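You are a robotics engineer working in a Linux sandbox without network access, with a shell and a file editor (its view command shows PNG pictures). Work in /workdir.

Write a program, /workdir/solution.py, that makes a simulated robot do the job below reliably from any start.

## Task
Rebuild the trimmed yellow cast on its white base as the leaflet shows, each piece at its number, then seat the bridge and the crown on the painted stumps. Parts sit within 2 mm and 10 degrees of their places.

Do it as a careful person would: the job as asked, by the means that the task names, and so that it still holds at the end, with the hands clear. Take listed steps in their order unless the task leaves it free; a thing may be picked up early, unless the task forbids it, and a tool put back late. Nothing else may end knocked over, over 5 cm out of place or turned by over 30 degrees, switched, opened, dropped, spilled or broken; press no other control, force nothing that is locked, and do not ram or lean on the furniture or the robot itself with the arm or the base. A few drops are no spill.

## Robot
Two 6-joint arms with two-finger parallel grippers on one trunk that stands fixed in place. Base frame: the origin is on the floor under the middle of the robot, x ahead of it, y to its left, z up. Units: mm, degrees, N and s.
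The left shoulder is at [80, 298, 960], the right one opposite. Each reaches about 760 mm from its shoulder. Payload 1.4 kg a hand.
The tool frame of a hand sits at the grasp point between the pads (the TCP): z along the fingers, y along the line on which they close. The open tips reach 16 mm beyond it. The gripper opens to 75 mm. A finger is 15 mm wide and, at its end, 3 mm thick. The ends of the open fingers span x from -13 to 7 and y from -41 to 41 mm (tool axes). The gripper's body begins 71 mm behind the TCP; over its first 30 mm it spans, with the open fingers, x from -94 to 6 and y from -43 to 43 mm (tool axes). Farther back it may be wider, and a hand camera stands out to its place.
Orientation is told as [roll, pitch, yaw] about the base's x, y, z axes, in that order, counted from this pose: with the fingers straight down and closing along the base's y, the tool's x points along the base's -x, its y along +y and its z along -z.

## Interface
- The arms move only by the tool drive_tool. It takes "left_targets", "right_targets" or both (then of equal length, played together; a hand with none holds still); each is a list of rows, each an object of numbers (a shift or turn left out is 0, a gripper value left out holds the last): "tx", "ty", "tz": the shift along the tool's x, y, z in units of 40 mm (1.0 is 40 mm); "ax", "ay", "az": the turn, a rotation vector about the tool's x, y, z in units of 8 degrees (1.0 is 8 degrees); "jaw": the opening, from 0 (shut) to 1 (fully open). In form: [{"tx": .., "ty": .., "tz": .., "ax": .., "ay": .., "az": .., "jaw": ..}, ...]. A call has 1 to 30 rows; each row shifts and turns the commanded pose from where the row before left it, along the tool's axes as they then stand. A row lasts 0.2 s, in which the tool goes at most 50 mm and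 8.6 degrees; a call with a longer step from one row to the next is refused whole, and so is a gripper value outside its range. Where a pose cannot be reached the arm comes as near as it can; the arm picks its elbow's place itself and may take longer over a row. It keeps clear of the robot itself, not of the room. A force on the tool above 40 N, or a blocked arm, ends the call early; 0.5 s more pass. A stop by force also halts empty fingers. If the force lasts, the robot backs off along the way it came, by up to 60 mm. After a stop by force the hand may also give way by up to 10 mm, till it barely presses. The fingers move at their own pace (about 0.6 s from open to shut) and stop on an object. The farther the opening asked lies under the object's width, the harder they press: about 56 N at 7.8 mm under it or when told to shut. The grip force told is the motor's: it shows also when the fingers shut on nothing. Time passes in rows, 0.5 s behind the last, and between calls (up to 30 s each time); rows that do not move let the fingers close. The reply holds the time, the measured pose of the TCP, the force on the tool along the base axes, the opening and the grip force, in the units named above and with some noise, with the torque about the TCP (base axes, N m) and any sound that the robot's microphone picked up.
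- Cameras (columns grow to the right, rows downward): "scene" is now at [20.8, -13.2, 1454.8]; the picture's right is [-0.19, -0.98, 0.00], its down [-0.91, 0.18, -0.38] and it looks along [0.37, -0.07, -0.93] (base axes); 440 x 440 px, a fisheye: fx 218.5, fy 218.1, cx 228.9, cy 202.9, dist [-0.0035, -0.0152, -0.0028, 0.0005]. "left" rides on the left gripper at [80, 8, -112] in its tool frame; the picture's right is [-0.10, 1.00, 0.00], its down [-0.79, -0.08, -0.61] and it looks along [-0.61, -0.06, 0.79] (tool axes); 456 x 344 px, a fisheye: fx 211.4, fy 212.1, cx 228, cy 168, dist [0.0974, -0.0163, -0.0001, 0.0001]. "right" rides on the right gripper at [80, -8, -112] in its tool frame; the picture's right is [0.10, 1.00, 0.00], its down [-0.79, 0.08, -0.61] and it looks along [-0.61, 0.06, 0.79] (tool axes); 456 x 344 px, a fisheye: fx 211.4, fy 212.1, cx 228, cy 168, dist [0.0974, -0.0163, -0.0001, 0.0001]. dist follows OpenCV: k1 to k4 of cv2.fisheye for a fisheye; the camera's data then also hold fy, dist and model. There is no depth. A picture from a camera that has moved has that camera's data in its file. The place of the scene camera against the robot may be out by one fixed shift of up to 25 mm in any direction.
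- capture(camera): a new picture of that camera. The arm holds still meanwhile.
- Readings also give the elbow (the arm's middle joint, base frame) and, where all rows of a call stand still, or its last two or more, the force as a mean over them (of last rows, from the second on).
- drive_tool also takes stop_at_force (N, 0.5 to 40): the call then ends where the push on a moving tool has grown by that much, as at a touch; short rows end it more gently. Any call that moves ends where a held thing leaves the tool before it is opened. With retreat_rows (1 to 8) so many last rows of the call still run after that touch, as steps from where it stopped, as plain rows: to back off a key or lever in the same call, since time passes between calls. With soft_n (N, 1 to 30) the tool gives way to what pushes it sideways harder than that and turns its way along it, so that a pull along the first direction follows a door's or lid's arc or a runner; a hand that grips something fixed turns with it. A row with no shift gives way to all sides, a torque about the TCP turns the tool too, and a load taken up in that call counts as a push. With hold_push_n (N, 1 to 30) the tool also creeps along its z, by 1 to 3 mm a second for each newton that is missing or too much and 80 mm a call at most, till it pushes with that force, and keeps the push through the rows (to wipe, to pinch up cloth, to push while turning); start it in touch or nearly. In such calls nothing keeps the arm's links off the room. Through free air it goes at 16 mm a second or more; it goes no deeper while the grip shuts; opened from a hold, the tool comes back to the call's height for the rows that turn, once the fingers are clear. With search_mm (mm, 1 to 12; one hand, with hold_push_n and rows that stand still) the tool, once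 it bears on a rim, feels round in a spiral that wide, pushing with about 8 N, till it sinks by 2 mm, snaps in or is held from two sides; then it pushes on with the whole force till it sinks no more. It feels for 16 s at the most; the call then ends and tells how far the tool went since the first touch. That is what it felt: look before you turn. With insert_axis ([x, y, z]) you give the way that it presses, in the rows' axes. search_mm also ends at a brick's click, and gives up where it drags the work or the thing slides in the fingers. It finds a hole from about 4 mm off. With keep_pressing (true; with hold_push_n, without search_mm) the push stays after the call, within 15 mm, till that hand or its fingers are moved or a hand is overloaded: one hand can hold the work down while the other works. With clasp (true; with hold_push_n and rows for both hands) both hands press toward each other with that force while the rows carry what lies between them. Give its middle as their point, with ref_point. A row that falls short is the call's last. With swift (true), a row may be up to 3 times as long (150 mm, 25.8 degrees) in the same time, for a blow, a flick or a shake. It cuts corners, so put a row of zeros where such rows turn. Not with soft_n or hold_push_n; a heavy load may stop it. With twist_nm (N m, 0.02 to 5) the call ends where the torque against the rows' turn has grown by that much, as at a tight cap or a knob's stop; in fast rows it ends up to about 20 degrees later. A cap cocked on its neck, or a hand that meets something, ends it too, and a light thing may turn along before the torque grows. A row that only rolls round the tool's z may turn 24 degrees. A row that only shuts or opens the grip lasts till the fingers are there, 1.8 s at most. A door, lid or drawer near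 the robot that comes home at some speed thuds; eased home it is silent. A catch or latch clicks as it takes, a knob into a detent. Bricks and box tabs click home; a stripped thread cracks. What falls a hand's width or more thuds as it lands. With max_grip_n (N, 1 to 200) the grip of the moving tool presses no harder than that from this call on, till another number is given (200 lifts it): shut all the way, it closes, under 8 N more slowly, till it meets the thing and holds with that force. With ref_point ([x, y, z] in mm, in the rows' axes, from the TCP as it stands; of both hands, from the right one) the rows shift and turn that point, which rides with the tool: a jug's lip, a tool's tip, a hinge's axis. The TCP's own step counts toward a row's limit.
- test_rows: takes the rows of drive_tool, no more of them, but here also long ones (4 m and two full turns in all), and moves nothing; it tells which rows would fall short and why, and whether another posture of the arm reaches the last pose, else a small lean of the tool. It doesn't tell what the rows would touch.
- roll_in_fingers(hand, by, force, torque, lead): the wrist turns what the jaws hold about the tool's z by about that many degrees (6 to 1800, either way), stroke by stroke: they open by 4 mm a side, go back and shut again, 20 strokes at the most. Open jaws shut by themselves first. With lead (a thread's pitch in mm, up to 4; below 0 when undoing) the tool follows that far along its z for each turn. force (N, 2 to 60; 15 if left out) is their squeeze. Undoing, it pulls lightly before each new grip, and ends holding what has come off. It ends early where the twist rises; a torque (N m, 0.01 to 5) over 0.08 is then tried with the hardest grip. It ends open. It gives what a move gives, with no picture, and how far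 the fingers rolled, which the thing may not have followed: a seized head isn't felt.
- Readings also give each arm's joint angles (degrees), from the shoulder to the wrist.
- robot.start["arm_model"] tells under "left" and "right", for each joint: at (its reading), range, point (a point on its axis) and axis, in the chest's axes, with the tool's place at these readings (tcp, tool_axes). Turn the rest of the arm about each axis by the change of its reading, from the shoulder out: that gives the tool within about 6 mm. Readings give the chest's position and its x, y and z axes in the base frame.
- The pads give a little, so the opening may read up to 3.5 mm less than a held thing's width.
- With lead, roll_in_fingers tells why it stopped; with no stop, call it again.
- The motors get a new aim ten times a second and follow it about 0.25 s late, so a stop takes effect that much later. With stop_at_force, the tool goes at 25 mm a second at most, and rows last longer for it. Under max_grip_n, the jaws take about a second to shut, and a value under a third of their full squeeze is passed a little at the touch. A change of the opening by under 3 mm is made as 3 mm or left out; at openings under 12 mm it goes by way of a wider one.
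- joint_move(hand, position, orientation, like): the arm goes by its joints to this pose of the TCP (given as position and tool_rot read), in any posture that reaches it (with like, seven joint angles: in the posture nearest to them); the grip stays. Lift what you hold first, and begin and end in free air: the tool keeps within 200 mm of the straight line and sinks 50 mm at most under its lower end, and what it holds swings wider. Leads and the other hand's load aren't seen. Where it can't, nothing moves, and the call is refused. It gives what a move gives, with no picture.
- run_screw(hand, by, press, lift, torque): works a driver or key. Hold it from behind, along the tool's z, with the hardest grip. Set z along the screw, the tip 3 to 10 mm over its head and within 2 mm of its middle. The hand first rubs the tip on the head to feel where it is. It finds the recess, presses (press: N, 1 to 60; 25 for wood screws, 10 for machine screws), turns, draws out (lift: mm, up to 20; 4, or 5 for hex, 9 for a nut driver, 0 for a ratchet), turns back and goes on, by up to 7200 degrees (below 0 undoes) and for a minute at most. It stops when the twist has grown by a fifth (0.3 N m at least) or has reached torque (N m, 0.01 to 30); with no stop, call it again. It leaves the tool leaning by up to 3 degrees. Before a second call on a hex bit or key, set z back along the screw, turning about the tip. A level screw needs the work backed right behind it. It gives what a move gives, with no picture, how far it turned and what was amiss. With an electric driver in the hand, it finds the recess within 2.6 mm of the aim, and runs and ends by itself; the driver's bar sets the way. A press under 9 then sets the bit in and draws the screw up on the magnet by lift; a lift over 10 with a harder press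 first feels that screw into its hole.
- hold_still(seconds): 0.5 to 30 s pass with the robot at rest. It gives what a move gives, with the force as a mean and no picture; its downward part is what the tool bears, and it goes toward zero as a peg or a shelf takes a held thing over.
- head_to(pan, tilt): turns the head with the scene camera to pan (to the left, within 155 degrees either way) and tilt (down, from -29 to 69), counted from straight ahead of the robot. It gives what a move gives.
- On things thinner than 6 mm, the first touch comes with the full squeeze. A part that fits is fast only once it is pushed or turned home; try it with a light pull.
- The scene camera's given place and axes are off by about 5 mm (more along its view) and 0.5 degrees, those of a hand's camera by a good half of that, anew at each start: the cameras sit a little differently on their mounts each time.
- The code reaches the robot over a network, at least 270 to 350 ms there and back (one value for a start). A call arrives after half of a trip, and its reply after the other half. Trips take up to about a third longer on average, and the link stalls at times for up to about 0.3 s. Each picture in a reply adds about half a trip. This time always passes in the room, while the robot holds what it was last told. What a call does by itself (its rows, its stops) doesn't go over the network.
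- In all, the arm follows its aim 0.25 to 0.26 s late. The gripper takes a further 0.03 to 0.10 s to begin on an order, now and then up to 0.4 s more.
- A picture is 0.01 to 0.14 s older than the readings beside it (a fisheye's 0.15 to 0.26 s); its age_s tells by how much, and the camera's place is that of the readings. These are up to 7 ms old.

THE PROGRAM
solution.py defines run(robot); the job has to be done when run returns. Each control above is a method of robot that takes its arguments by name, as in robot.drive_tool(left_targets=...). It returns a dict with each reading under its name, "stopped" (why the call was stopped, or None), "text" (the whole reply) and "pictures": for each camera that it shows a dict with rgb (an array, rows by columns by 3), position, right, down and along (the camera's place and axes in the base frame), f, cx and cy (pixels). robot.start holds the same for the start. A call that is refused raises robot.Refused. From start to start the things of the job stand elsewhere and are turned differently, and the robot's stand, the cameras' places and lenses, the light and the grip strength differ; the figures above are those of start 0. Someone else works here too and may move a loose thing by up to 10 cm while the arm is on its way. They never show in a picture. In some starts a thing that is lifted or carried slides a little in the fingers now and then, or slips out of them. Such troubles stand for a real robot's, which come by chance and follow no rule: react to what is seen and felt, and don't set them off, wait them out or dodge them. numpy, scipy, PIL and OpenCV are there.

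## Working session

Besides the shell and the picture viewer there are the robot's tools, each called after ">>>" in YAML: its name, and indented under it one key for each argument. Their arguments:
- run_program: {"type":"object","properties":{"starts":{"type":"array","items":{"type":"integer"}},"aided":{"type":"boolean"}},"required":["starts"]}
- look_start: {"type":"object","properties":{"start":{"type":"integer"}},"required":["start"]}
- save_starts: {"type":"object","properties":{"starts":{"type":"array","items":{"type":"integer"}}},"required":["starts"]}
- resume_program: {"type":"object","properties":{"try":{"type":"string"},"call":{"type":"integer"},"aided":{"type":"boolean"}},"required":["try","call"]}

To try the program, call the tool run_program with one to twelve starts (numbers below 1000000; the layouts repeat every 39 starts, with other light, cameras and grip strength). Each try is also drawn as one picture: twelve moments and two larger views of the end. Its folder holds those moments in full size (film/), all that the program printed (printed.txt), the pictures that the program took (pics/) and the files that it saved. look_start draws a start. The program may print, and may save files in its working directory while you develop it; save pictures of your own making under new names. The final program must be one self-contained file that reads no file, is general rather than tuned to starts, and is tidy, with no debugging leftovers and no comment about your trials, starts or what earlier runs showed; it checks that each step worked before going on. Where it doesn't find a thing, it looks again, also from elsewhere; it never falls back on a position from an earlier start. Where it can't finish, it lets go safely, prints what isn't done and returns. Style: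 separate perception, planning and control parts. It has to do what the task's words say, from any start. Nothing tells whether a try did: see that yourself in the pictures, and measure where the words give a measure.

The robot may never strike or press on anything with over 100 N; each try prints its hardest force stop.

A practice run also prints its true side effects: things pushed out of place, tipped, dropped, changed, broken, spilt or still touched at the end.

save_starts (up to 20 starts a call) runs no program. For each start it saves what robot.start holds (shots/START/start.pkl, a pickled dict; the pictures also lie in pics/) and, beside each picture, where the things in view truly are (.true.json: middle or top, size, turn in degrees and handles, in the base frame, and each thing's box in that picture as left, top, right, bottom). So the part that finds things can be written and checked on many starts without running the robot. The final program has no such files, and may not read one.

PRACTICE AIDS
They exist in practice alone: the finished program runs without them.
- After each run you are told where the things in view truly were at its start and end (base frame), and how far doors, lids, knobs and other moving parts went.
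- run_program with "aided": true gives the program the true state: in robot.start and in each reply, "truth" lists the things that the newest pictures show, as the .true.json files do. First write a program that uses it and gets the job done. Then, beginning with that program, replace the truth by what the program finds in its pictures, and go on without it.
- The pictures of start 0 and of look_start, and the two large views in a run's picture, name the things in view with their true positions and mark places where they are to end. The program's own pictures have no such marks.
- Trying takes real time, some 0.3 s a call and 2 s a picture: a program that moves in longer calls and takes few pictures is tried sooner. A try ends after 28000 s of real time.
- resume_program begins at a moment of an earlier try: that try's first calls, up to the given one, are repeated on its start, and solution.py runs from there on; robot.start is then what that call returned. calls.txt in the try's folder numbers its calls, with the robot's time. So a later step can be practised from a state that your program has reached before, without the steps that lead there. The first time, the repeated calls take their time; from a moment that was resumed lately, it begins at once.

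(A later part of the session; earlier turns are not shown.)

```bash
cd /workdir && cp -r src dev/src_041 && for s in 9 11; do echo == $s; cut -c1-260 runs/041_start$s/say.txt | tail -42; done
```

```text
== 9
385 pick molar piece right tilt 37 off 5.0 tries 1 [1. 0.8 0.4] w 14.0 12.9 sc 1.19 sank [-0. -0.1 0.1]
397 put 0 2 [0.1 -0.3 2.6 -0.1 -0.1 -0.2] 0.5
417 pick molar piece right tilt 0 off 1.0 tries 1 [0.3 -0.3 -1.1] w 14.0 13.3 sc 1.25 sank [0.7 0.6 0.]
454 in  [3.5 -3.8 10.4] [0.2 -1.1 13.1] [-0.2 -1.2 13.2] [-0.4 1.1 13.3] [2.5 1. 10.5] P[1.6 1.1 10.1] P[1.9 1.1 10.7] [1.3 0.8 10.3] [1.3 0.2 9.8] [0.3 0.2 1.3] P[0.2 0.6 -0.6] P[-0. 0.7 -1.2] aim [0.1 -0.1 10.4] h -1.7 [1.8 -0.2 -0.4]
462 check [-0.5 -0.5 0.6 -0.1] 1.48
462 CK 7
486 pick bridge right tilt 0 off 2.0 tries 2 [-0.5 -0.3 -1.] w 10.3 9.6 sc 1.04 sank [0. 0. -0.1]
504 in  [-1.5 -3.2 5.5] [-2.4 -0.5 2.] P[-2.6 -0.3 1.3] P[-1.5 -0. 0.5] aim [-0.7 -0.1 5.4] h -0.3 [1.2 -2. 1.]
511 check [0.3 0.1 1.2 -0.] 1.21
511 CK 8
530 pick crown right tilt 0 off -0.9 tries 2 [-0.8 -0.4 0.5] w 10.1 8.9 sc 0.82 sank [-0.1 -0. 0.6]
564 out  [-5.7 -15.8 -11.8] P[-7. -16.4 -12.1] P[-6.5 -16.7 -11.8] [-4.4 -10.1 0.4] P[-4.2 -10.4 0.5] P[-4.4 -10.3 -0.1] P[-4.6 -10.4 0.2]
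564
574 put 0 2 [-0.9 -0.6 -1.4 -0.1 0.3 0.2] 1.0
580
586 review long  1.2 1.23
589 check [0.1 -0.3 -0.5 2.5] 1.49
624 pick crown left tilt 36 off 4.3 tries 0 [-1.1 -0.3 0.2] w 9.7 8.9 sc 1.18 sank [-0.2 0.4 -0.6]
636 put 65 3 [2.1 -0.6 4.6 -0.2 -0.2 0.1] 1.1
655 pick crown right tilt 20 off -1.5 tries 0 [0.3 -0.3 0.2] w 9.7 8.9 sc 1.25 sank [0.4 0.1 0.5]
665 put 0 1 [0.4 -0.5 1.3 0. -0.3 -0.1] 0.7
671
702 pick crown right tilt 3 off -1.2 tries 0 [0.9 -0.4 0.1] w 9.7 8.9 sc 1.18 sank [-0.5 -0.6 -0.7]
713 put 65 2 [-0.5 0.1 0.3 -0.3 0.5 0.9] 0.2
719
755 pick crown right tilt 21 off 1.5 tries 0 [0.2 0.2 0.4] w 10.9 8.9 sc 1.26 sank [-0.1 -0.1 0.2]
765 put 180 1 [-0.7 0. 5. -0.2 0.2 -0.3] -0.4
771
800 pick crown right tilt 1 off 0.1 tries 0 [-0.4 -0.1 0.5] w 9.7 7.0 sc 1.17 sank [0.2 0.1 -0.1]
806 slid [-0.3 0.9 5.2 -0.1 0. 3.]
811 put 65 1 [0.4 -0.4 -2.5 -0.2 0.1 -0.2] -0.1
817
864 pick crown right tilt -22 off 0.1 tries 3 [-2. 0.2 -0.7] w 10.3 7.4 sc 0.99 sank [0.6 0.4 0.]
895 slid [-0.9 0.5 -2.1 -0.2 0. 1.]
899 out  [-0. -2.3 4.9] [0.7 1.1 4.9] [0.8 0.1 5.6] [1.3 1. 5.] [0.6 -1.9 6.6] [1.1 -1.3 6.7] [1.3 -2. 6.8] [0.5 1.7 5.1] [1.4 0.6 5.6] [2.3 -0.5 7.6] [2.7 0.1 7.4] [2.9 0.2 7.9]
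899
909 put 0 2 [0.1 -0.2 4.5 -0. 0. -0.] 1.0
915
959 pick crown right tilt -13 off 2.9 tries 4 [0.2 1.2 0.5] w 9.7 7.4 sc 1.10 sank [0. 0.2 -0.1]
969 put 65 1 [0.8 1.1 1.1 -0. 0.1 0.1] -0.2
975
975 cpu 255 t None
== 11
328 pick blue die left tilt -30 off 2.0 tries 0 [-1.5 -1.2 0.6] w 14.0 13.0 sc 1.17 sank [0.3 -0.2 0.1]
348 in  [2.6 -3.2 10.1] [1.3 -0.7 10.] [-0.4 0.2 5.2] P[-0.2 0. 4.7] P[-0.1 0.3 4.5] aim [0.3 0.1 10.1] h 4.3 [0.8 1.3 -0.9]
355 check [-0.2 -0.1 0.4 1.1] 1.38
355 CK 3
373 pick short front piece right tilt -45 off 1.8 tries 3 [0.3 -1.2 1.5] w 14.5 13.9 sc 1.38 sank [-0.6 -0.4 0.1]
383 put 2 1 [1. 1.5 5.5 0.1 -0.1 0.2] -0.2
403 pick short front piece left tilt -38 off 2.2 tries 1 [0.3 0.6 -0.2] w 14.6 13.9 sc 1.38 sank [0. 0.2 0.1]
425 in  [3.7 -4.2 10.6] [2.2 0.4 10.5] [1.2 -2.6 8.3] P[0.4 -2.1 3.4] P[1.2 -1.1 2.6] P[0.9 -1.1 2.1] aim [0.9 -0.3 10.5] h 1.4 [1.9 0.9 -1.]
432 check [0.2 0.6 0.2 -0.3] 1.18
432 CK 4
447 pick long front piece left tilt -38 off 3.3 tries 2 [-0.1 1.8 -1.4] w 14.5 14.3 sc 1.19 sank [0. -0. -1.4]
465 in  [0.3 -5.6 10.1] [0. -1.1 7.1] P[0.7 -0.5 2.5] P[0.9 -0.2 0.2] aim [-0.9 0.1 10.2] h 0.1 [1.1 0.2 0.4]
472 check [0.2 0.1 0.3 0.3] 1.49
472 CK 5
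485 pick green die left tilt 0 off 1.1 tries 1 [-0.8 1. -0.5] w 10.7 10.1 sc 1.34 sank [-0.1 -0.3 -0.]
496 put 0 1 [1.6 -0.4 2.7 -0. 0.1 0.5] 1.0
515 pick green die left tilt -30 off 1.4 tries 1 [-0.1 0.3 1.2] w 14.0 13.0 sc 1.34 sank [-0. 0. -0.2]
533 in  [2.2 -3.8 10.] [0.3 -0.2 2.3] P[0.3 -0.4 0.3] P[0.2 -0.5 0.3] aim [-0.7 0.1 10.1] h 0.2 [-1.1 0.9 -0.6]
541 check [0. 0.5 -0. -0.2] 1.33
541 CK 6
555 pick molar piece left tilt -45 off 3.9 tries 1 [0.1 -1.3 0.9] w 14.0 13.2 sc 1.30 sank [-0.3 0.5 -0.3]
558 slid [0.6 0.1 1.9 0.1 0.3 -1.6]
565 put 0 1 [1.7 -3.5 3.3 -0. -0.1 0.] -0.5
589 pick molar piece left tilt -38 off 2.8 tries 3 [1.7 0.1 -1.3] w 14.0 13.0 sc 1.38 sank [0.2 -0.2 0.1]
609 in  [-0.1 -2.9 9.5] [0.1 0.1 8.7] [0.2 0. 8.] P[-0.2 -0.6 1.1] P[0. -0.2 -0.3] aim [-0.1 0.1 9.4] h 0.1 [1.1 0.6 -3.1]
617 check [-0. -0.1 0.3 0.1] 1.48
617 CK 7
629
659 pick bridge left tilt 0 off 1.0 tries 1 [0.3 0.6 0.7] w 27.8 27.1 sc 1.09 sank [-0.6 0.1 0.2]
671 put 0 2 [-0.3 -1.4 1.7 -0. 0.2 -0.] -0.3
692 pick bridge left tilt -30 off 1.6 tries 2 [0. 0.1 0.7] w 10.4 9.9 sc 1.27 sank [0.3 0.2 0.2]
714 in  [-0. -3.2 3.6] [-0.7 0.1 3.6] [-0.2 0.2 3.5] [-0.8 -0.4 -1.] P[-1. -0.6 -1.1] P[-1. -0.5 -0.9] aim [0.1 -0.1 3.7] h -0.2 [-0.4 -0.7 -1.4]
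721 check [-0.2 -0.3 -0.5 -0.9] 1.21
721 CK 8
724
746
770
812
817
833
845
845 cpu 205 t None
```

```bash
cd /workdir && sed -n 95,135p src/75_handling.py; cat src/35_finding.py src/47_following.py
```

```text
        self.cast_in_doubt = False

    def clear_view(self, arm, find, older=None):
        """A view of a loose part. Where something may be in the way, an older view serves, or else one from higher up."""
        for _ in range(3 * (find.floor is not None)):
            eye = arm.calibration.camera(arm.joints)[:3, 3]
            if self.room.hidden(lowest_seen(find.part, find.pose, find.floor), eye, find.part) < 3:
                break
            if older is not None:
                return older
            arm.rise(15)
        return replace(self.view(arm, find.part), shaded=True)

    def sight(self, view, find, across, up, yaw=2.0, toppled=False):
        """Fits a loose part that may be off by those spreads, or even have toppled, to a view.

        Returns its find, and its pose as this very view has it.
        """
        if find.floor is None:
            base = self.base_in(view, self.room.base, (find.part.shape, find.pose), 3.5)
            return find, base @ inverse(self.room.base) @ find.pose
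        view = self.with_cast(view)
        options = []
        for reach in (0, 3 + 2 * across, 18):
            patch = Patch(find.seen_in(view), find.part.material, middle_of(np.vstack(find.lumps())), reach)
            options.append(refit(find, [view], [patch], across, up, 0.4, 0.3 if find.part is CROWN else yaw))
            seen, fit = max(options, key=lambda item: item[0].score - 0.008 * np.sum((item[0].middle - find.middle) ** 2) / across ** 2)
            if reach and seen.score > 0.8 and fit.support > 0.45:
                break
        shot(self.active, view, 'sight', [(find.part, fit.pose)], score=seen.score, support=fit.support, d=change_between(find.pose, fit.pose), guess=find, first=yaw>2) #DEV
        if seen.score < 0.55 or fit.support < 0.35 or (toppled and lies_otherwise(seen, view)):
            self.room.lose(find.part, find.middle)
            raise Trouble("the %s is not where it was" % find.part.name)
        self.room.loose[find.part] = seen
        return seen, turned_to(fit.pose, seen.pose, find.part.middle)

    def feel_floor(self, arm, find, tool, width):
        """Touches down beside a part with the open fingers, if there is room, to learn the height of what bears it."""
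        if find.floor is None:
            return None
        drop = tip_heights(tool, width) - find.floor


# ======================================================================================
# Perception: finding things without a close guess.
# ======================================================================================

def level_grid(middle, half, step, height):
    """Points on a level plane around a middle, indexed by x and y."""
    x, y = (np.arange(m - h, m + h + step / 2, step) for m, h in zip(middle[:2], np.broadcast_to(half, 2)))
    return np.dstack([*np.meshgrid(x, y, indexing="ij"), np.full((len(x), len(y)), float(height))])


def find_white_disc(picture, middle, half):
    """The likeliest middle of the base: a white disc that has bench or wood around it."""
    step = 2.5
    grid = level_grid(middle, np.add(half, 70), step, BENCH + BASE_HEIGHT - 8)
    pixels = picture.project(grid)
    white, yellow, bench, wood = (picture.sample(pixels, picture.map_of(m)) for m in ("white", "yellow", "bench", "wood"))
    white *= np.clip((picture.sample(pixels).mean(2) - 40) / 25, 0, 1)
    radius = step * np.hypot(*np.mgrid[-28:29, -28:29])
    disc, rim = (mask.astype(np.float32) / mask.sum() for mask in (radius < 46, (radius > 53) & (radius < 68)))
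    inside = white + 0.5 * yellow - bench - wood
    score = cv2.filter2D(inside, -1, disc) + cv2.filter2D(bench + wood - 0.5 * white, -1, rim)
    score = score[28:-28, 28:-28]
    best = np.unravel_index(score.argmax(), score.shape)
    return grid[28:-28, 28:-28][best] if score[best] > 0.45 else None


def track_base(view, guess, seated=(), reaches=(5, 3, 2, 2), spread=(10, 5)):
    """Fits the base, with the parts that are seated on it, in one view."""
    return fit_shape(cast_shape(tuple(seated)), guess, information(*spread), [view], reaches)


def follow_base(view, guess, seated, play):
    """Fits the base near a guess that may be off by some play, from several starts if the first is in doubt."""
    fits = []
    for x, y in np.vstack([(0, 0), ring(play, 6)]):
        fits.append(track_base(view, shift(x, y, 0) @ guess, seated, (6, 4, 2, 2), (3, 0.8)))
        if fits[-1].support > 0.88 or not play:
            break
    return max(fits, key=lambda fit: fit.support)


def find_base(view, middle, half, seated=()):
    """Seeks the white disc, then in it the block's outline and its dark sockets and numbers."""
    centre = find_white_disc(view.picture, middle, half)
    if centre is None:
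        return None
    step, top = 1.25, BENCH + BASE_HEIGHT
    grid = level_grid(centre, 90, step, top)
    grey = np.log(view.picture.sample(view.picture.project(grid)).min(2) + 5)
    white = view.picture.sample(view.picture.project(grid), view.picture.map_of("white"))
    square = np.ones((9, 9), np.uint8)
    spots = np.minimum(cv2.morphologyEx(grey, cv2.MORPH_BLACKHAT, square), 0.6) * cv2.morphologyEx(white, cv2.MORPH_CLOSE, square)
    steps = np.minimum(np.hypot(*np.gradient(grey)), 0.12) * cv2.dilate(white, square[:3, :3]) / 0.2
    spots, steps = (cv2.GaussianBlur(m, (0, 0), 1.3) - cv2.GaussianBlur(m, (0, 0), 5) for m in (spots, steps))
    dark = np.array([socket[:2] for socket, piece in zip(SOCKETS, PIECES) if piece not in seated] + BASE_DIGITS)
    outline = BASE.points[(BASE.part == 0) & (BASE.points[:, 2] > -0.01), :2][::4]
    margin, rated = 42, []
    size = len(grid) - 2 * margin
    for angle, scale in itertools.product(range(0, 360, 5), (0.88, 0.94, 1.0, 1.06, 1.12)):
        score = 0
        for image, points in ((spots, dark), (steps, outline)):
            cells = np.round(points @ turn("z", angle)[:2, :2].T * scale / step).astype(int) + margin
            score = score + sum(image[i:i + size, j:j + size] for i, j in cells) / len(cells)
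        i, j = np.unravel_index(score.argmax(), score.shape)
        eye = view.camera[:3, 3]
        rated.append((score[i, j], shift(*(eye + (grid[i + margin, j + margin] - eye) / scale)) @ turn("z", angle)))
    rated.sort(key=lambda item: -item[0])
    fits = [track_base(view, guess, seated, (7, 5, 3, 2, 2)) for _, guess in rated[:8]]
    best = max(fits, key=lambda fit: fit.support)
    return best if best.support > 0.75 and best.evidence > 40 else None


def find_leaflet(pictures, middle, half, angles):
    """The pose at which the leaflet's outline is brightest inside against its outside."""
    across, up = np.linspace(-0.45, 0.45, 6) * LEAFLET_WIDTH, np.linspace(0.1, 0.9, 4) * LEAFLET_LENGTH
    rim = np.array([(x, 0, z) for x in across for z in (0, LEAFLET_LENGTH)]
                   + [(side * LEAFLET_WIDTH / 2, 0, z) for z in up for side in (-1, 1)])
    outward = np.array([(0, 0, side) for _ in across for side in (-1, 1)] + [(side, 0, 0) for _ in up for side in (-1, 1)])
    papers = [np.log(cv2.morphologyEx(p.rgb.min(2), cv2.MORPH_CLOSE, np.ones((3, 3))) + 30) for p in pictures]
    for step, band in ((12, 14), (4, 6), (1.5, 3)):
        places, best = level_grid(middle, half, step, BENCH).reshape(-1, 3), (-np.inf,)
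        for angle in np.arange(angles[0], angles[1] + 0.1, step / 3):
            probes = [places[:, None] + apply(turn("z", angle) @ LEAFLET_FACE, rim + k * band * outward) for k in (-1, 1)]
            score = 0
            for picture, paper in zip(pictures, papers):
                inner, outer = (picture.project(points) for points in probes)
                contrast = np.clip(picture.sample(inner, paper) - picture.sample(outer, paper), -0.1, 0.3)
                score = score + (contrast * picture.covers(inner) * picture.covers(outer)).mean(1)
            best = max(best, (score.max(), angle, tuple(places[score.argmax()])))
        score, angle, middle = best
        half, angles = 1.5 * step, (angle - step / 2, angle + step / 2)
    return shift(*middle) @ turn("z", angle) if score > 0.07 else None


# ======================================================================================
# Perception: following a part into the fingers and onto its seat.
# ======================================================================================

def in_frame(view, frame, more=()):
    """A view in another frame, with more bodies that may hide things."""
    bodies = [(shape, inverse(frame) @ pose) for shape, pose in list(view.others) + list(more)]
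    return replace(view, camera=inverse(frame) @ view.camera, others=bodies)


def track_held(view, part, held, down):
    """Fits a held part in a view in the tool's frame. Returns the fit, its score, and whether the part has slid.

    One view hardly tells how far off a part is, or how it is pitched. So only a shift across the
    line of sight shows a slide, which is taken to go mostly downward.
    """
    steady = fit_shape(part.shape, held, information((0.4, 0.4, 0.4), (1.0, 0.6, 2.0)), [view], (3, 2))
    options = [(agreement(part, steady, [view]), 0.0, steady)]
    across, down = unit(np.cross((0, 1, 0), apply(held, part.middle) - view.camera[:3, 3])), unit(down * [1, 0, 1])
    spread = np.diag([1.0, 0.3, 1.0]) + 9 * np.outer(down, down)
    prior = information(1.0, (1.0, 0.6, 2.0))
    prior[:3, :3] = np.linalg.inv(spread)
    for slide, angle in itertools.product((0, -3, 3, -6, 6), (0,) if steady.support > 0.35 or part is CROWN else (0, -14, 14, -28, 28)):
        turned = shift(*PAD_MIDDLE) @ turn("y", angle) @ shift(*-PAD_MIDDLE) @ held
        guess = shift(*slide * spread @ across / (across @ spread @ across)) @ turned
        fit = fit_shape(part.shape, guess, prior, [view], (4, 3, 2), turned)
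        seen = abs(change_between(held, fit.pose)[:3] @ across)
        score = agreement(part, fit, [view]) if seen > 1.2 or angle else 0.0
        if score > 0.8:
            options.append((score, 0.1 + 0.01 * seen + 0.25 * bool(angle), fit))
    score, doubt, fit = max(options, key=lambda option: option[0] - option[1])
    note(kind='held',steady=(steady.support,options[0][0],change_between(held,steady.pose)),free=[(s,d,f.support,change_between(held,f.pose)) for s,d,f in options[1:]]) #DEV
    return fit, score, doubt > 0


def fit_seated(views, base, part, seated):
    """Fits a part where it should sit. Returns its pose in the frame of its seat, and how well that agrees."""
    others, local = [other for other in seated if other is not part], []
    for view in (replace(view, steadiness=information(1e-3, 1e-3)) for view in views):
        fit = follow_base(in_frame(view, np.eye(4), [(part.shape, base @ part.seat)]), base, others, 3.5)
        if fit.support > 0.5:
            local.append(in_frame(view, fit.pose @ part.seat, [(cast_shape(tuple(others)), fit.pose)]))
            local[-1].steadiness = information(0.04, 0.1)
    if not local:
        raise BaseMoved("the base is not where it was")
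    fits = []
    for height in np.linspace(0, part.entry, 4):
        across, askew = 0.02 + 0.05 * height, 0.3 + 0.2 * height
        prior = information((across, across, 2.0), (askew, 2.0 if part is BRIDGE else askew, askew))
        fits.append(fit_shape(part.shape, shift(0, 0, height), prior, local, (4, 3, 2)))
    scores = [agreement(part, fit, local) - 0.004 * fit.pose[2, 3] for fit in fits]
    return fits[np.argmax(scores)].pose, max(scores)


def strays(view, base, seated):
    """The points over the base where a view shows yellow that does not belong there, the largest first."""
    points = apply(base, level_grid((0, 0), 50, 1, 5))
    pixels = view.picture.project(points)
    known = view.meets([(cast_shape(tuple(seated)), base)] + view.others, pixels.reshape(-1, 2))[1].reshape(pixels.shape[:2])
    bare = cv2.erode(np.uint8(np.isin(known, ("white", "hidden")) & view.picture.covers(pixels)), disc(2)) > 0
    crowd, spots = ndimage.uniform_filter(np.float32(bare & (view.picture.sample(pixels, view.picture.map_of("yellow")) > 0.4)), 9), []
    while crowd.max() > 0.35 and len(spots) < 3:
        spots.append(points[np.unravel_index(crowd.argmax(), crowd.shape)])
        crowd[np.linalg.norm(points - spots[-1], axis=2) < 16] = 0
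    return spots


def sits_right(offset, score, height=1.1, angle=7.0, least=0.85):
    """Whether a fit on its seat shows a part there, no higher or more askew than that."""
    return score > least and offset[2, 3] < height and separation(np.eye(4), offset)[1] < angle
```

```bash
cd /workdir && cat dev/sv.py dev/env.py && cat src/20_models.py | head -150
```

```text
exec(open('/workdir/dev/env.py').read())
def logview(e):
    d=json.load(open('/workdir/shots/0/pics/000_left.json')); d['rgb']=cv2.imdecode(e['rgb'],1); p=Picture(d)
    p.focal,p.centre,p.distortion,p.camera,p.joints,p.opening=e['focal'],e['centre'],e['dist'],e['camera'],e['joints'],e['opening']
    return View(p,p.camera,[(fingers(e['opening']),e['tool'])])
def shots(d,lo=0,hi=1e9,what=None):
    return [e for e in pickle.load(open(d+'/log.pkl','rb')) if e['kind']=='shot' and lo<=e['call']<=hi and (what is None or e['what'] in what)]
def tile(e,size=300,half=50):
    v=logview(e); bodies=[(p.shape,T) for p,T in e['parts']]
    if e.get('cast') is not None: bodies.append((cast_shape(tuple(e['seated'])),e['cast']))
    c=v.picture.project(apply(e['parts'][0][1],e['parts'][0][0].middle)) if e['parts'] else None
    own=v.others; ims=None
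    v.others=own+bodies[1:]+bodies[:1]
    return draw(v,bodies+own,size,half if c is not None else None,text='%d %s %s'%(e['call'],e['what'],' '.join('%.2f'%e[k] for k in('score','support') if k in e)),ticks=False,centre=c)
if sys.argv[0].endswith('sv.py'):
    d=glob.glob('/workdir/runs/%s*'%sys.argv[1])[0]; a=sys.argv[2:]
    E=shots(d,float(a[0]) if a else 0,float(a[1]) if len(a)>1 else 1e9,a[2].split(',') if len(a)>2 and a[2]!='-' else None)
    n=int(a[3]) if len(a)>3 else 15
    E=[E[k] for k in np.unique(np.linspace(0,len(E)-1,n).round().astype(int))]
    sheet([tile(e,half=float(a[4]) if len(a)>4 else 50) for e in E],min(5,len(E)))
import glob,pickle,json,sys,time
for _f in sorted(glob.glob('/workdir/src/*.py')): exec(compile(open(_f).read(),_f,'exec'))
np.set_printoptions(suppress=True,precision=2,linewidth=200)
def loadpic(f,white=(1,1,1)):
    d=json.load(open(f[:-4]+'.json')); d['rgb']=cv2.imread(f)[...,::-1]
    return Picture(d,white)
def things(s):
    th={}
    for c in ['scene','left','right']:
        for t in json.load(open(f'/workdir/shots/{s}/pics/000_{c}.true.json'))['things']: th[t['name']]=t
    return th
def draw(view,bodies,size=360,half=None,rot=True,text='',ticks=True,centre=None):
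    pic=view.picture
    uv=pic.pixels(apply(inverse(view.camera)@bodies[0][1],bodies[0][0].corners))
    c=(uv.min(0)+uv.max(0))/2 if centre is None else np.array(centre,float); half=half or max(14,np.ptp(uv,axis=0).max()*0.62); k=size/2/half; sg=-1 if rot else 1
    g=(np.arange(size)-size/2+.5)/k*sg
    im=pic.sample(np.stack(np.meshgrid(g+c[0],g+c[1]),-1),interpolation=cv2.INTER_CUBIC)
    im=np.clip(im*235/max(1,np.percentile(im,99.5)),0,255).astype(np.uint8)[...,::-1].copy()
    to=lambda p:tuple(np.int32(((p-c)*k*sg+size/2-.5)*16))
    for sh,T in bodies:
        e=Edges(view,sh,T,2)
        if not len(e.index): continue
        gap,sure,tot=e.misses(T,0.8)
        for p,n,gp,t,f in zip(e.pixels,e.normal,gap,tot,e.faint):
            col=(255,0,255) if t<0.2 else (255,200,0) if f else (0,0,255)
            cv2.circle(im,to(p),14,col,-1,cv2.LINE_AA,4)
            if t>0.2 and ticks: cv2.line(im,to(p),to(p+n*gp*3),(0,255,0),1,cv2.LINE_AA,4)
    cv2.putText(im,text,(3,13),0,.42,(0,255,255),1,cv2.LINE_AA)
    return im
def sheet(ims,cols,out='/workdir/dev/a.png'):
    ims=list(ims)
    while len(ims)%cols: ims.append(np.zeros_like(ims[0]))
    cv2.imwrite(out,np.vstack([np.hstack(ims[i:i+cols]) for i in range(0,len(ims),cols)]))
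sys.modules['<run_path>']=sys.modules['__main__']
def get_proxy(): return None
def loadck(f): return pickle.loads(pickle.load(open(f,'rb'))[1])
def loadlog(d):
    L=pickle.load(open(d+'/log.pkl','rb'))
    for e in L:
        if e.get('kind')=='pic':
            fs=sorted(glob.glob(d+'/pics/*_%s.png'%e['hand'])); e['dir']=d
    return L
def logpic(e):
    d=json.load(open('/workdir/shots/0/pics/000_left.json')); d['rgb']=e['rgb']; p=Picture(d); p.camera=e['camera']; p.joints=e['joints']; p.opening=e['opening']; return p
def whole(p,scale=1):
    return cv2.resize(np.uint8(np.clip(p.rgb,0,255))[::-1,::-1,::-1],None,fx=scale,fy=scale,interpolation=cv2.INTER_AREA)

def note(**k): pass
def _by_name(name): return [p for p in PARTS if p.name==name][0]
def say(*a): pass
def shot(*a,**k): pass
def fmt(c): return (np.asarray(c)*[1,1,1,57.3,57.3,57.3]).round(1)
def budget(): pass


# ======================================================================================
# The things of the job, as shapes.
# ======================================================================================

BENCH = 740.0
BASE_HEIGHT = 54.0

# In the base's frame the top face is at z = 0 and the front teeth are toward -y.
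BASE_OUTLINE = [(12.01, -40.81), (30.22, -30.70), (41.23, -8.66), (41.24, 23.52), (30.16, 35.65)]
# Sockets 1 to 7: x, y, the angle of the outward direction, and the outer and inner widths.
SOCKETS = [(-25.49, 12.54, 185.4, 5.35, 3.68), (-23.89, 2.18, 193.5, 5.35, 3.68), (-21.04, -6.49, 203.1, 5.35, 3.68),
           (-11.57, -19.51, 234.6, 9.34, 5.75), (14.63, -16.95, 316.2, 9.34, 5.75), (23.99, 2.22, 346.5, 5.35, 3.68),
           (25.60, 12.55, 354.6, 5.35, 3.68)]
SOCKET_LENGTH = 8.03
BASE_DIGITS = [(-37.2, 11.3), (-35.3, -0.5), (-31.6, -10.9), (-18.2, -28.9), (23.0, -24.9), (35.2, -0.4), (37.2, 12.3)]


def prism(outline, bottom, top):
    return [(x, y, z) for z in (bottom, top) for x, y in outline]


def box(low, high):
    return np.array(list(itertools.product(*zip(low, high))), float)


def ring(radius, count=16):
    angles = np.arange(count) * 2 * np.pi / count
    return radius * np.c_[np.cos(angles), np.sin(angles)]


def socket_pose(index):
    """A socket's mouth in the base's frame: its -y points out of the arch."""
    x, y, outward, _, _ = SOCKETS[index]
    return shift(x, y, 0) @ turn("z", outward + 90)


def base_shape():
    outline = BASE_OUTLINE + [(-x, y) for x, y in BASE_OUTLINE[::-1]]
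    half, holes = SOCKET_LENGTH / 2, []
    for index, (_, _, _, outer, inner) in enumerate(SOCKETS):
        mouth = [(-outer / 2, -half, 0), (outer / 2, -half, 0), (inner / 2, half, 0), (-inner / 2, half, 0)]
        holes.append((apply(socket_pose(index), mouth), (0, 0, 1), "dark"))
    return Shape([(prism(outline, -13, 0), "white"), (prism(ring(49), -16, -12), "hidden")], holes, spacing=1.3)


BASE = base_shape()

# The cast is an arch that is sawn into seven pieces. Places on it are lengths from the front's middle.
# A piece's frame is at the root of its peg, with x along the arch and -y pointing out of it.
PIECE_NAMES = ("red die", "gap piece", "blue die", "short front piece", "long front piece", "green die", "molar piece")
ENDS = ((-52.9, -43.7), (-42.9, -32.75), (-32.05, -25.3), (-24.55, -0.05), (0.3, 32.15), (32.8, 42.9), (43.6, 52.85))
PEG_PLACES = (-48.3, -37.82, -28.64, -12.31, 16.31, 37.82, 48.3)
PEG_LENGTH, STUMP_FOOT, STUMP_HEIGHT, RIM_GAP = 9.8, 13.3, 4.6, 0.2
# Half of a cross-section, as (y, z).
DIE_SECTION = ((7, 0), (7, 10.4), (3.5, STUMP_FOOT))
GAP_SECTION = ((7, 0), (7, 9.85), (2.5, 12.45))
GUM_SECTION = ((7, 0), (7, 9.85), (4.4, 12.7), (2.2, 14.2))
# Place, width, depth, height, and the share of the width and of the depth that is left near the top.
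TEETH = ((2.4, 4.1, 5.6, 21.2, 1.0, 0.54), (8.2, 4.9, 5.5, 21.3, 1.0, 0.54), (14.65, 6.1, 7.0, 20.9, 0.82, 0.59),
         (21.4, 5.6, 8.1, 19.8, 1.0, 0.94), (28.6, 6.4, 8.3, 19.7, 0.91, 0.94), (48.3, 9.3, 9.7, 20.8, 1.0, 0.98))
# Length, outer width and inner width, at the root and at the tip.
SMALL_PEG, LARGE_PEG = ((7.1, 3.8, 2.8), (5.8, 2.6, 1.85)), ((7.1, 7.9, 4.9), (5.6, 6.5, 4.1))
# The colour, and the width and depth at the foot and at the top.
STUMPS = {0: ("red", (5.5, 6.0), (4.2, 4.8)), 2: ("blue", (3.3, 5.1), (2.4, 3.9)), 5: ("green", (5.5, 6.0), (4.2, 4.8))}
# The porcelain teeth, by the piece that they sit on: width, depth and height of the rim and of three rings.
CAPS = {0: ((7.3, 8.2, 0), (9.2, 10.3, 2.8), (9.5, 10.0, 5.5), (7.7, 7.9, 7.6)),
        1: ((5.4, 4.9, 1.2), (10.3, 10.5, 3.0), (10.5, 10.1, 5.6), (8.3, 7.7, 7.7)),
        2: ((4.8, 6.3, 0), (6.6, 8.5, 3.4), (6.8, 8.0, 5.7), (4.4, 6.4, 7.8)),
        5: ((7.2, 7.5, 0), (9.8, 10.4, 3.0), (9.6, 9.9, 4.9), (8.4, 8.2, 7.0))}
# The racks: a board, and the height at which the porcelain sits on its posts.
RACK_SIZE, RACK_TOP, POST_HEIGHT = (48.0, 190.0), 14.8, 7.5


def arch_pose(place):
    x = 26.04 * np.sin(np.linspace(-1.5, 1.5, 601))
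    y = 23.83 - 46.87 * (1 - np.abs(x / 26.04) ** 2.25) ** (1 / 2.25)
    length = np.r_[0, np.cumsum(np.hypot(np.diff(x), np.diff(y)))]
    angle = np.degrees(np.arctan2(np.gradient(y), np.gradient(x)))
    x, y, angle = (np.interp(place + length[-1] / 2, length, column) for column in (x, y, angle))
    return shift(x, y, 0) @ turn("z", angle)


def oval(width, depth, height, corners=8):
    circle = ring(1, 2 * corners)[1::2]
    outline = np.sign(circle) * np.abs(circle) ** 0.77 * [width, depth] * (0.49 + 0.24 / corners)
    return np.c_[outline, np.full(corners, height)]


def oblong(width, depth, height):
    return np.array([(x * width / 2, y * depth / 2, height) for x, y in ((-1, -1), (1, -1), (1, 1), (-1, 1))])


def tooth(width, depth, height, upper_width, upper_depth):
    upper = width * upper_width, depth * upper_depth
    return np.vstack([oval(0.8 * width, 0.8 * depth, 12.6), oval(width, depth, 15.1),
                      oval(*upper, height - 1.7), oval(0.65 * upper[0], 0.6 * upper[1], height)])


def piece_shape(index):
    own = inverse(arch_pose(PEG_PLACES[index]))
    start, end = ENDS[index]
    teeth = [(side * place, size) for place, *size in TEETH for side in (-1, 1)
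             if start < side * place < end and index not in STUMPS]
    half = DIE_SECTION if index in STUMPS else GUM_SECTION if teeth else GAP_SECTION
    section = [(0, side * y - 0.2 * (len(teeth) > 1), z) for y, z in half for side in (-1, 1)]
    slices = [apply(own @ arch_pose(place), section) for place in np.linspace(start, end, max(1, len(teeth)) + 1)]
    parts = [(np.vstack(pair), "yellow") for pair in zip(slices, slices[1:])]
    parts += [(apply(own @ arch_pose(place), tooth(*size)), "yellow") for place, size in teeth]
    peg = zip(LARGE_PEG if len(teeth) > 1 else SMALL_PEG, (0.3, -PEG_LENGTH))
    parts.append(([(side * width / 2, y * length / 2, z) for (length, outer, inner), z in peg
                   for y, width in ((-1, outer), (1, inner)) for side in (-1, 1)], "yellow"))
    if index in STUMPS:
        colour, foot, top = STUMPS[index]
        parts.append((np.vstack([oblong(*foot, STUMP_FOOT - 0.1), oblong(*top, STUMP_FOOT + STUMP_HEIGHT)]), colour))
    return Shape(parts)


def porcelain_shape(middle, indices):
    """Porcelain teeth in the frame of the middle one, which is at the level of their rims."""
    parts = []
    for index in indices:
        rim, *rings = CAPS[index]
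        points = np.vstack([oblong(*rim) if index in STUMPS else oval(*rim)] + [oval(*size, 12) for size in rings])
        parts.append((apply(inverse(arch_pose(PEG_PLACES[middle])) @ arch_pose(PEG_PLACES[index]), points), "porcelain"))
    return Shape(parts)


def centre_of_mass(shape):
    return np.average([points.mean(0) for points in shape.parts], 0, [ConvexHull(points).volume for points in shape.parts])


def resting_poses(shape):
    """The poses in which a shape lies steady on the plane z = 0, the steadiest first."""
    middle, hull, found = centre_of_mass(shape), ConvexHull(shape.corners), []
    for plane in np.unique(hull.equations.round(3), axis=0):
        axes = Rotation.align_vectors([[0, 0, -1]], [plane[:3]])[0].as_matrix()
        points = (shape.corners - middle) @ axes.T
        height = -points[:, 2].min()
        foot = ConvexHull(points[points[:, 2] < 0.25 - height, :2], qhull_options="QJ")
        found.append((-foot.equations[:, 2].max() / height, shift(0, 0, height) @ make_pose(axes) @ shift(*-middle)))
    poses = []
    for steadiness, pose in sorted(found, key=lambda item: -item[0]):
        if steadiness > 0.045 and all(pose[2, :3] @ other[2, :3] < 0.95 for other in poses):
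            poses.append(pose)
    return poses


def rack_shape(middle=None, indices=()):
```

```bash
cd /workdir && cat src/45_survey.py && python dev/sv.py runs/041_start9 511 565 - 24 45
```

```text
# ======================================================================================
# Perception: the survey of the bench, and telling which part lies how.
# ======================================================================================

CELL = 3.0
GRID = level_grid((490, 0), (390, 540), CELL, BENCH)
CLUTTER = 58.0


def cell_of(points):
    index = np.round((points[..., :2] - GRID[0, 0, :2]) / CELL).astype(int)
    return np.clip(index[..., 0], 0, GRID.shape[0] - 1), np.clip(index[..., 1], 0, GRID.shape[1] - 1)


def disc(radius):
    size = 2 * int(round(radius)) + 1
    return cv2.getStructuringElement(cv2.MORPH_ELLIPSE, (size, size))


def white_gains(picture, base):
    """The gains that make the top of the base neutral."""
    points = apply(base, level_grid((0, 0), 28, 2, 0))
    colours = picture.sample(picture.project(points)).reshape(-1, 3)
    colours = colours[(colours.min(1) > 45) & (colours.max(1) < 250)]
    return np.median(colours / colours[:, 1:2], 0) / np.exp([0.01, 0, -0.02]) if len(colours) > 100 else np.ones(3)


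class Survey:
    """Gathers what pictures tell of each cell of the bench: how low it is free, and its colour."""

    LEVELS = np.array([0, 8, RACK_TOP, 24, 34, 46])
    RANGE = 340.0
    # Where parts are sought: their material, and the height of their middle on the bench or in a rack.
    LAYERS = (("yellow", 6.0), ("yellow", 17.0), ("porcelain", 4.5), ("porcelain", 26.0))

    def __init__(self):
        self.free = np.zeros((len(self.LEVELS),) + GRID.shape[:2], np.uint8)
        self.wood, self.seen = np.zeros((2,) + GRID.shape[:2], np.uint8)
        self.cleared = np.full(GRID.shape[:2], CLUTTER)
        self.ayes, self.noes = np.zeros((2, len(self.LAYERS)) + GRID.shape[:2], np.uint8)

    def add(self, picture):
        def at(height, mask):
            points = GRID + [0, 0, height]
            near = np.linalg.norm(points - picture.camera[:3, 3], axis=2) < self.RANGE
            pixels = picture.project(points[near])
            whole = np.round(pixels[picture.covers(pixels)]).astype(int)
            near[near] = picture.covers(pixels)
            values = np.zeros(near.shape + mask.shape[2:], np.uint8)
            values[near] = mask[whole[:, 1], whole[:, 0]]
            return values

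        masks = {name: np.uint8(picture.map_of(name) > 0.45) for name in ("bench", "wood", "yellow", "porcelain")}
        green = picture.rgb[..., 1]
        masks["bench"] &= green > max(50, 0.55 * np.percentile(np.r_[0, green[masks["bench"] > 0]], 80))
        bench, ground = cv2.erode(masks["bench"], disc(1)), cv2.erode(masks["bench"] | masks["wood"], disc(1))
        self.free += np.maximum.accumulate([at(level, ground if level >= RACK_TOP else bench) for level in self.LEVELS])
        self.wood += at(RACK_TOP, masks["wood"])
        self.seen += at(0, np.uint8(green > 30))
        masks["porcelain"] &= picture.rgb.min(2) > 40
        for layer, (material, height) in enumerate(self.LAYERS):
            mask = ndimage.grey_opening(masks[material], 2)
            votes = at(height, np.dstack([cv2.dilate(mask, disc(1)), ground & (1 - cv2.dilate(mask, disc(3)))]))
            self.ayes[layer] += votes[..., 0]
            self.noes[layer] += votes[..., 1]

    def forget(self, middle, radius):
        """Drops what was seen of parts near a point."""
        near = np.linalg.norm(GRID[..., :2] - middle[:2], axis=2) < radius
        self.ayes[:, near] = self.noes[:, near] = 0

    def bench(self):
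        """The cells where the bench is bare."""
        bare = cv2.morphologyEx(np.uint8(self.free[0] >= np.maximum(2, 0.3 * self.seen)), cv2.MORPH_OPEN, disc(1))
        labels, count = ndimage.label(bare)
        return (np.bincount(labels.ravel()) > 150)[labels] & (bare > 0)

    def racks(self):
        """The cells of the wooden racks, with what stands on them."""
        wood = cv2.morphologyEx(np.uint8((self.wood >= 2) & (self.free[0] <= self.wood // 3)), cv2.MORPH_OPEN, disc(2))
        labels, count = ndimage.label(cv2.morphologyEx(wood, cv2.MORPH_CLOSE, disc(7)) & np.uint8(self.free[0] <= 2 + self.wood // 3))
        return ndimage.binary_fill_holes((np.bincount(labels.ravel()) > 150)[labels] & (labels > 0))

    def extent(self):
        """The cells within the outline of the bench, as far as it was seen."""
        cells = np.zeros(GRID.shape[:2], np.uint8)
        if self.bench().any():
            cv2.fillConvexPoly(cells, cv2.convexHull(np.argwhere(self.bench())[:, ::-1].astype(np.int32)), 1)
        return cv2.dilate(cells, disc(1)) > 0

    def heights(self):
        """An upper bound of how high things stand in each cell; nothing stands beside the bench."""
        heights = np.r_[self.LEVELS, CLUTTER][(self.free < 2).sum(0)]
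        heights[self.racks()] = RACK_TOP
        return np.where(cv2.erode(np.uint8(self.extent()), disc(4)) | ~self.bench().any(), heights, 0)

    def spots(self, material):
        """The places that show a material from several sides, the clearest first."""
        layers = [k for k, layer in enumerate(self.LAYERS) if layer[0] == material]
        ayes, noes = self.ayes[layers].astype(np.float32), self.noes[layers].astype(np.float32)
        scores = ndimage.gaussian_filter((ayes - noes) / (ayes + noes + 1.5), (0, 0.8, 0.8)) * self.extent()
        if material == "porcelain":
            around = np.float32(disc(8)) - np.pad(disc(5), 3)
            scores[0] *= cv2.filter2D(np.float32(self.bench() | self.racks()), -1, around / around.sum()) > 0.7
            scores[1] *= cv2.erode(np.uint8(self.racks()), disc(2))
        score, spots = scores.max(0), []
        while score.max() > 0.25 and len(spots) < 20:
            cell = np.unravel_index(score.argmax(), score.shape)
            spots.append(GRID[cell] + [0, 0, self.LAYERS[layers[scores[(slice(None), *cell)].argmax()]][1]])
            score[np.linalg.norm(GRID - GRID[cell], axis=2) < 16] = 0
        return spots

    def rack_heading(self, point):
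        """The heading of the rack under a point, whose y runs along it toward that point, or None."""
        labels = ndimage.label(self.racks())[0]
        cells = GRID[(labels == labels[cell_of(point)]) & (labels > 0)]
        if len(cells) * CELL ** 2 < 0.4 * np.prod(RACK_SIZE):
            return None
        middle, size, angle = cv2.minAreaRect(np.float32(cells[:, :2]))
        angle += 90 * (size[0] > size[1])
        return angle + 180 * (turn("z", angle)[:2, 1] @ (point[:2] - middle) < 0)


# The surfaces that cannot be told from a part's material by their colour.
ALIKE = {"yellow": ("yellow", "red", "green", "blue"), "porcelain": ("porcelain", "white", "hidden")}


def colour_map(picture, material):
    """How far each pixel looks like a part of that material, its painted stump included."""
    if material == "porcelain":
        return picture.map_of(material) * np.clip(1.3 - 1.3 * picture.map_of("wood"), 0, 1)
    likest = np.max([picture.map_of(colour) for colour in ALIKE[material]], 0)
    background = np.maximum(picture.map_of("bench"), picture.map_of("wood"))
    return np.maximum(likest, cv2.morphologyEx(likest, cv2.MORPH_CLOSE, disc(2)) * np.clip(1.5 - 2 * background, 0, 1))


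class Patch:
    """What a view shows of a material around a point, squared to the line of sight, to match outlines with."""

    STEP, HALF = 0.7, 36

    def __init__(self, view, material, point, reach):
        self.eye, self.point, self.margin = view.camera[:3, 3], point, int(reach / self.STEP)
        self.distance, along = np.linalg.norm(point - self.eye), unit(point - self.eye)
        across = unit(np.cross(along, view.camera[:3, 1]))
        self.axes = np.array([across, np.cross(along, across), along])
        cells = np.arange(-self.HALF - self.margin, self.HALF + self.margin + 1) * self.STEP
        points = point + np.dstack(np.meshgrid(cells, cells)) @ self.axes[:2]
        pixels = view.picture.pixels(apply(inverse(view.camera), points))
        depth, known, _ = (a.reshape(pixels.shape[:2]) for a in view.meets(view.others, pixels.reshape(-1, 2)))
        telling = view.picture.covers(pixels) & (depth > self.distance - 8) & ~np.isin(known, ALIKE[material])
        telling &= view.gloom(view.picture.sample(pixels)) < 0.5
        colour = cv2.dilate(view.picture.sample(pixels, colour_map(view.picture, material)), disc(1))
        self.gains = np.float32(np.clip(4 * (colour - 0.35), -1, 1) * telling)
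        self.penalty = 0.15 * ((np.mgrid[-self.margin:self.margin + 1, -self.margin:self.margin + 1] * self.STEP) ** 2).sum(0)

    def match(self, lumps):
        """The area (square mm) that convex lumps explain where they fit best, and the shift to there."""
        middle, mask = middle_of(np.vstack(lumps)), np.zeros((2 * self.HALF + 1,) * 2, np.uint8)
        aside = (self.point - middle) @ self.axes[:2].T @ self.axes[:2]
        for points in lumps:
            local = (points + aside - self.eye) @ self.axes.T
            cells = local[:, :2] / local[:, 2:] * self.distance / self.STEP + self.HALF
            cv2.fillConvexPoly(mask, cv2.convexHull(np.int32(16 * cells)), 1, shift=4)
        scores = cv2.matchTemplate(self.gains, np.float32(mask), cv2.TM_CCORR) * self.STEP ** 2 - self.penalty
        row, column = np.unravel_index(scores.argmax(), scores.shape)
        move = (np.array([column, row]) - self.margin) * self.STEP @ self.axes[:2]
        return scores[row, column], aside + move * ((middle - self.eye) @ self.axes[2]) / self.distance


def number_contrast(view, pose, side):
    """How much darker than its face the number's place shows on the outer (-1) or inner (1) face, or None."""
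    normal = side * pose[:3, 1]
    if normal @ unit(view.camera[:3, 3] - pose[:3, 3]) < 0.4:
        return None
    points = apply(inverse(view.camera) @ pose @ shift(0, 7 * side, 5) @ turn("x", 90), level_grid((0, 0), (1.8, 2.7), 0.3, 0))
    red = view.picture.sample(view.picture.pixels(points))[..., 0]
    return 1 - np.percentile(red, 12) / max(np.percentile(red, 88), 1)


def agreement(part, fit, views):
    """How well a fitted part explains the views: by its edges, its area, its stump's colour and its number."""
    overlaps, stump, numbers = [], [], []
    for view, pose in zip(views, fit.poses):
        corners = view.picture.pixels(apply(inverse(view.camera) @ pose, part.hull))
        grid = np.moveaxis(np.mgrid[tuple(slice(int(low) - 8, int(high) + 9) for low, high in zip(corners.min(0), corners.max(0)))], 0, -1)
        _, material, index = (a.reshape(grid.shape[:2]) for a in view.meets([(part.shape, pose)] + view.others, grid.reshape(-1, 2)))
        drawn = (index >= 0) & view.picture.covers(grid)
        near = (cv2.dilate(np.uint8(drawn), disc(8)) > 0) & (drawn | ~np.isin(material, ALIKE[part.material])) & view.picture.covers(grid)
        seen = near & (view.picture.sample(grid, colour_map(view.picture, part.material)) > 0.35)
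        drawn &= seen | (view.gloom(view.picture.sample(grid)) < 0.5)
        overlaps.append((drawn & seen).sum() / ((drawn | seen).sum() + 1))
        for colour in ("red", "green", "blue"):
            painted = (seen if part in PIECES else drawn) & (view.picture.sample(grid, view.picture.map_of(colour)) > 0.4)
            due = drawn & (material == colour)
            stump.append([(painted & due).sum(), (painted | due).sum()])
        if part in PIECES:
            contrasts = [(side, number_contrast(view, pose, side)) for side in (-1, 1)]
            numbers += [-side * np.clip(contrast - 0.2, -0.15, 0.15) for side, contrast in contrasts if contrast is not None]
    matched, due = np.sum(stump + [[10, 10]], 0)
    return np.mean(overlaps) + 0.5 * fit.support + 0.3 * (matched / due - 1) + np.sum(numbers) / max(1, len(numbers))


SURE = 0.9


@dataclass
class Find:
    """A part as it was found, in a rack or not, with the height of the surface that bears it, if one does.

    It is sure if it agreed well with the views in which it was first found.
    """
    part: Part
    pose: np.ndarray
    racked: bool = False
    floor: float = BENCH
    score: float = 0.0
    sure: bool = True

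    @property
    def middle(self):
        return apply(self.pose, self.part.middle)

    def lumps(self):
        """The convex lumps of it that can show."""
        return [apply(self.pose, points) for points in self.part.shape.parts if not self.racked or points[:, 2].min() > -1]

    def seen_in(self, view):
        """That view, with the rack as one more body that hides things."""
        return replace(view, others=view.others + [(self.part.rack, self.pose)] * self.racked)

    def moved_to(self, pose, score=0.0):
        """The find at a fitted pose, put back on what bears it."""
        if self.racked or (self.floor is not None and lean(self.pose) < 1):
            pose = shift(*pose[:2, 3], self.pose[2, 3]) @ turn("z", heading(pose))
        elif self.floor is not None:
            rest = max(self.part.rests, key=lambda rest: rest[2, :3] @ pose[2, :3])
            if self.part in PIECES and rest[2, :3] @ pose[2, :3] > np.cos(np.radians(10)):
                pose = turned_to(pose, turn("z", heading(pose @ inverse(rest))) @ rest, self.part.middle)
            pose = shift(0, 0, self.floor - apply(pose, self.part.hull)[:, 2].min()) @ pose
        return replace(self, pose=pose, score=score)

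    def on_floor(self, floor, pose, eye):
        """The find on a floor of another height, in the line of sight in which an eye saw it at a pose."""
        sight = apply(pose, self.part.middle) - eye
        middle = eye + sight * (self.middle[2] + floor - self.floor - eye[2]) / sight[2]
        return replace(self, pose=shift(*middle - self.middle) @ self.pose, floor=floor)


def level_shift(views, point, moves, damping):
    """The level shift of a point that agrees best with those that the views show across their lines of sight."""
    sights = [unit(point - view.camera[:3, 3]) for view in views]
    rows = np.vstack([(np.eye(3) - np.outer(sight, sight))[:, :2] for sight in sights])
    return np.r_[np.linalg.solve(rows.T @ rows + damping * np.eye(2), rows.T @ np.concatenate(moves)), 0]


def refit(guess, views, patches, across, up, tilt, yaw):
    """Fits a find anew, from where its outline matches the views' colours; it may be off by those spreads."""
    moves = np.array([patch.match(guess.lumps())[1] for patch in patches])
    step = level_shift(views, guess.middle, moves, (up ** 2 + 0.5) / across ** 2)
    start = guess.moved_to(shift(*step) @ guess.pose)
    sights = unit([start.middle - view.camera[:3, 3] for view in views])
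    rest = moves - step - ((moves - step) * sights).sum(1, keepdims=True) * sights
    views = [start.seen_in(view) for view in views]
    prior = information((across, across, up), (tilt, tilt, yaw))
    fit = fit_shape(guess.part.shape, start.pose, prior, views, (4, 3, 2), guess.pose, rest)
    discord = np.mean([np.sum((pose - fit.pose)[:3, 3] ** 2) for pose in fit.poses])
    return guess.moved_to(fit.pose, agreement(guess.part, fit, views) - 0.003 * discord), fit


def identify(parts, views, point, racked, floor, yaws):
    """Which of the parts, all of one material, lies at a point and how: the likely finds, the best first."""
    patches = [Patch(view, parts[0].material, point, 13) for view in views]
    guesses = []
    for part in parts:
        for rest in [shift(0, 0, part.racked - RACK_TOP - part.foot) @ part.upright] if racked else part.rests:
            finds = [Find(part, shift(*point[:2], floor) @ turn("z", yaw) @ rest, racked, floor) for yaw in yaws]
            area = np.array([sum(patch.match(find.lumps())[0] for patch in patches) for find in finds])
            best = (area >= np.maximum(np.roll(area, 1), np.roll(area, -1))) | (len(yaws) < 8)
            guesses += [(area[k], finds[k]) for k in np.flatnonzero(best & (area > 15 * len(views)))]
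    guesses.sort(key=lambda item: -item[0])
    ranks = [sum(other.part is find.part for _, other in guesses[:k]) for k, (_, find) in enumerate(guesses)]
    guesses = [guesses[k] for k in np.argsort(np.arange(len(ranks)) + 3.0 * np.array(ranks))[:8 + 2 * len(parts)]]
    tilt, yaw = (2, 4) if parts[0] in PIECES else (8, 1)
    finds = [refit(guess, views, patches, 7, 1.0, tilt if lean(guess.pose) > 1 else 0.4, yaw if len(yaws) < 8 else 15)[0]
             for _, guess in guesses]
    return sorted(finds, key=lambda find: -find.score)


def lies_otherwise(find, view):
    """Whether a view is explained much better by another way of lying than the find's."""
    rivals = [] if find.racked else identify([find.part], [view], find.middle, False, find.floor, range(0, 360, 15))
    return any(rival.score > find.score + 0.08 and abs(rival.pose[2, :3] @ find.pose[2, :3]) < 0.7 for rival in rivals)Traceback (most recent call last):
  File "/workdir/dev/sv.py", line 16, in <module>
    d=glob.glob('/workdir/runs/%s*'%sys.argv[1])[0]; a=sys.argv[2:]
      ~~~~~~~~~~~~~~~~~~~~~~~~~~~~~~~~~~~~~~~~~~^^^
IndexError: list index out of range
```

```bash
cd /workdir && python dev/sv.py 041_start9 511 565 - 20 55
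```

```text
(no output)
```

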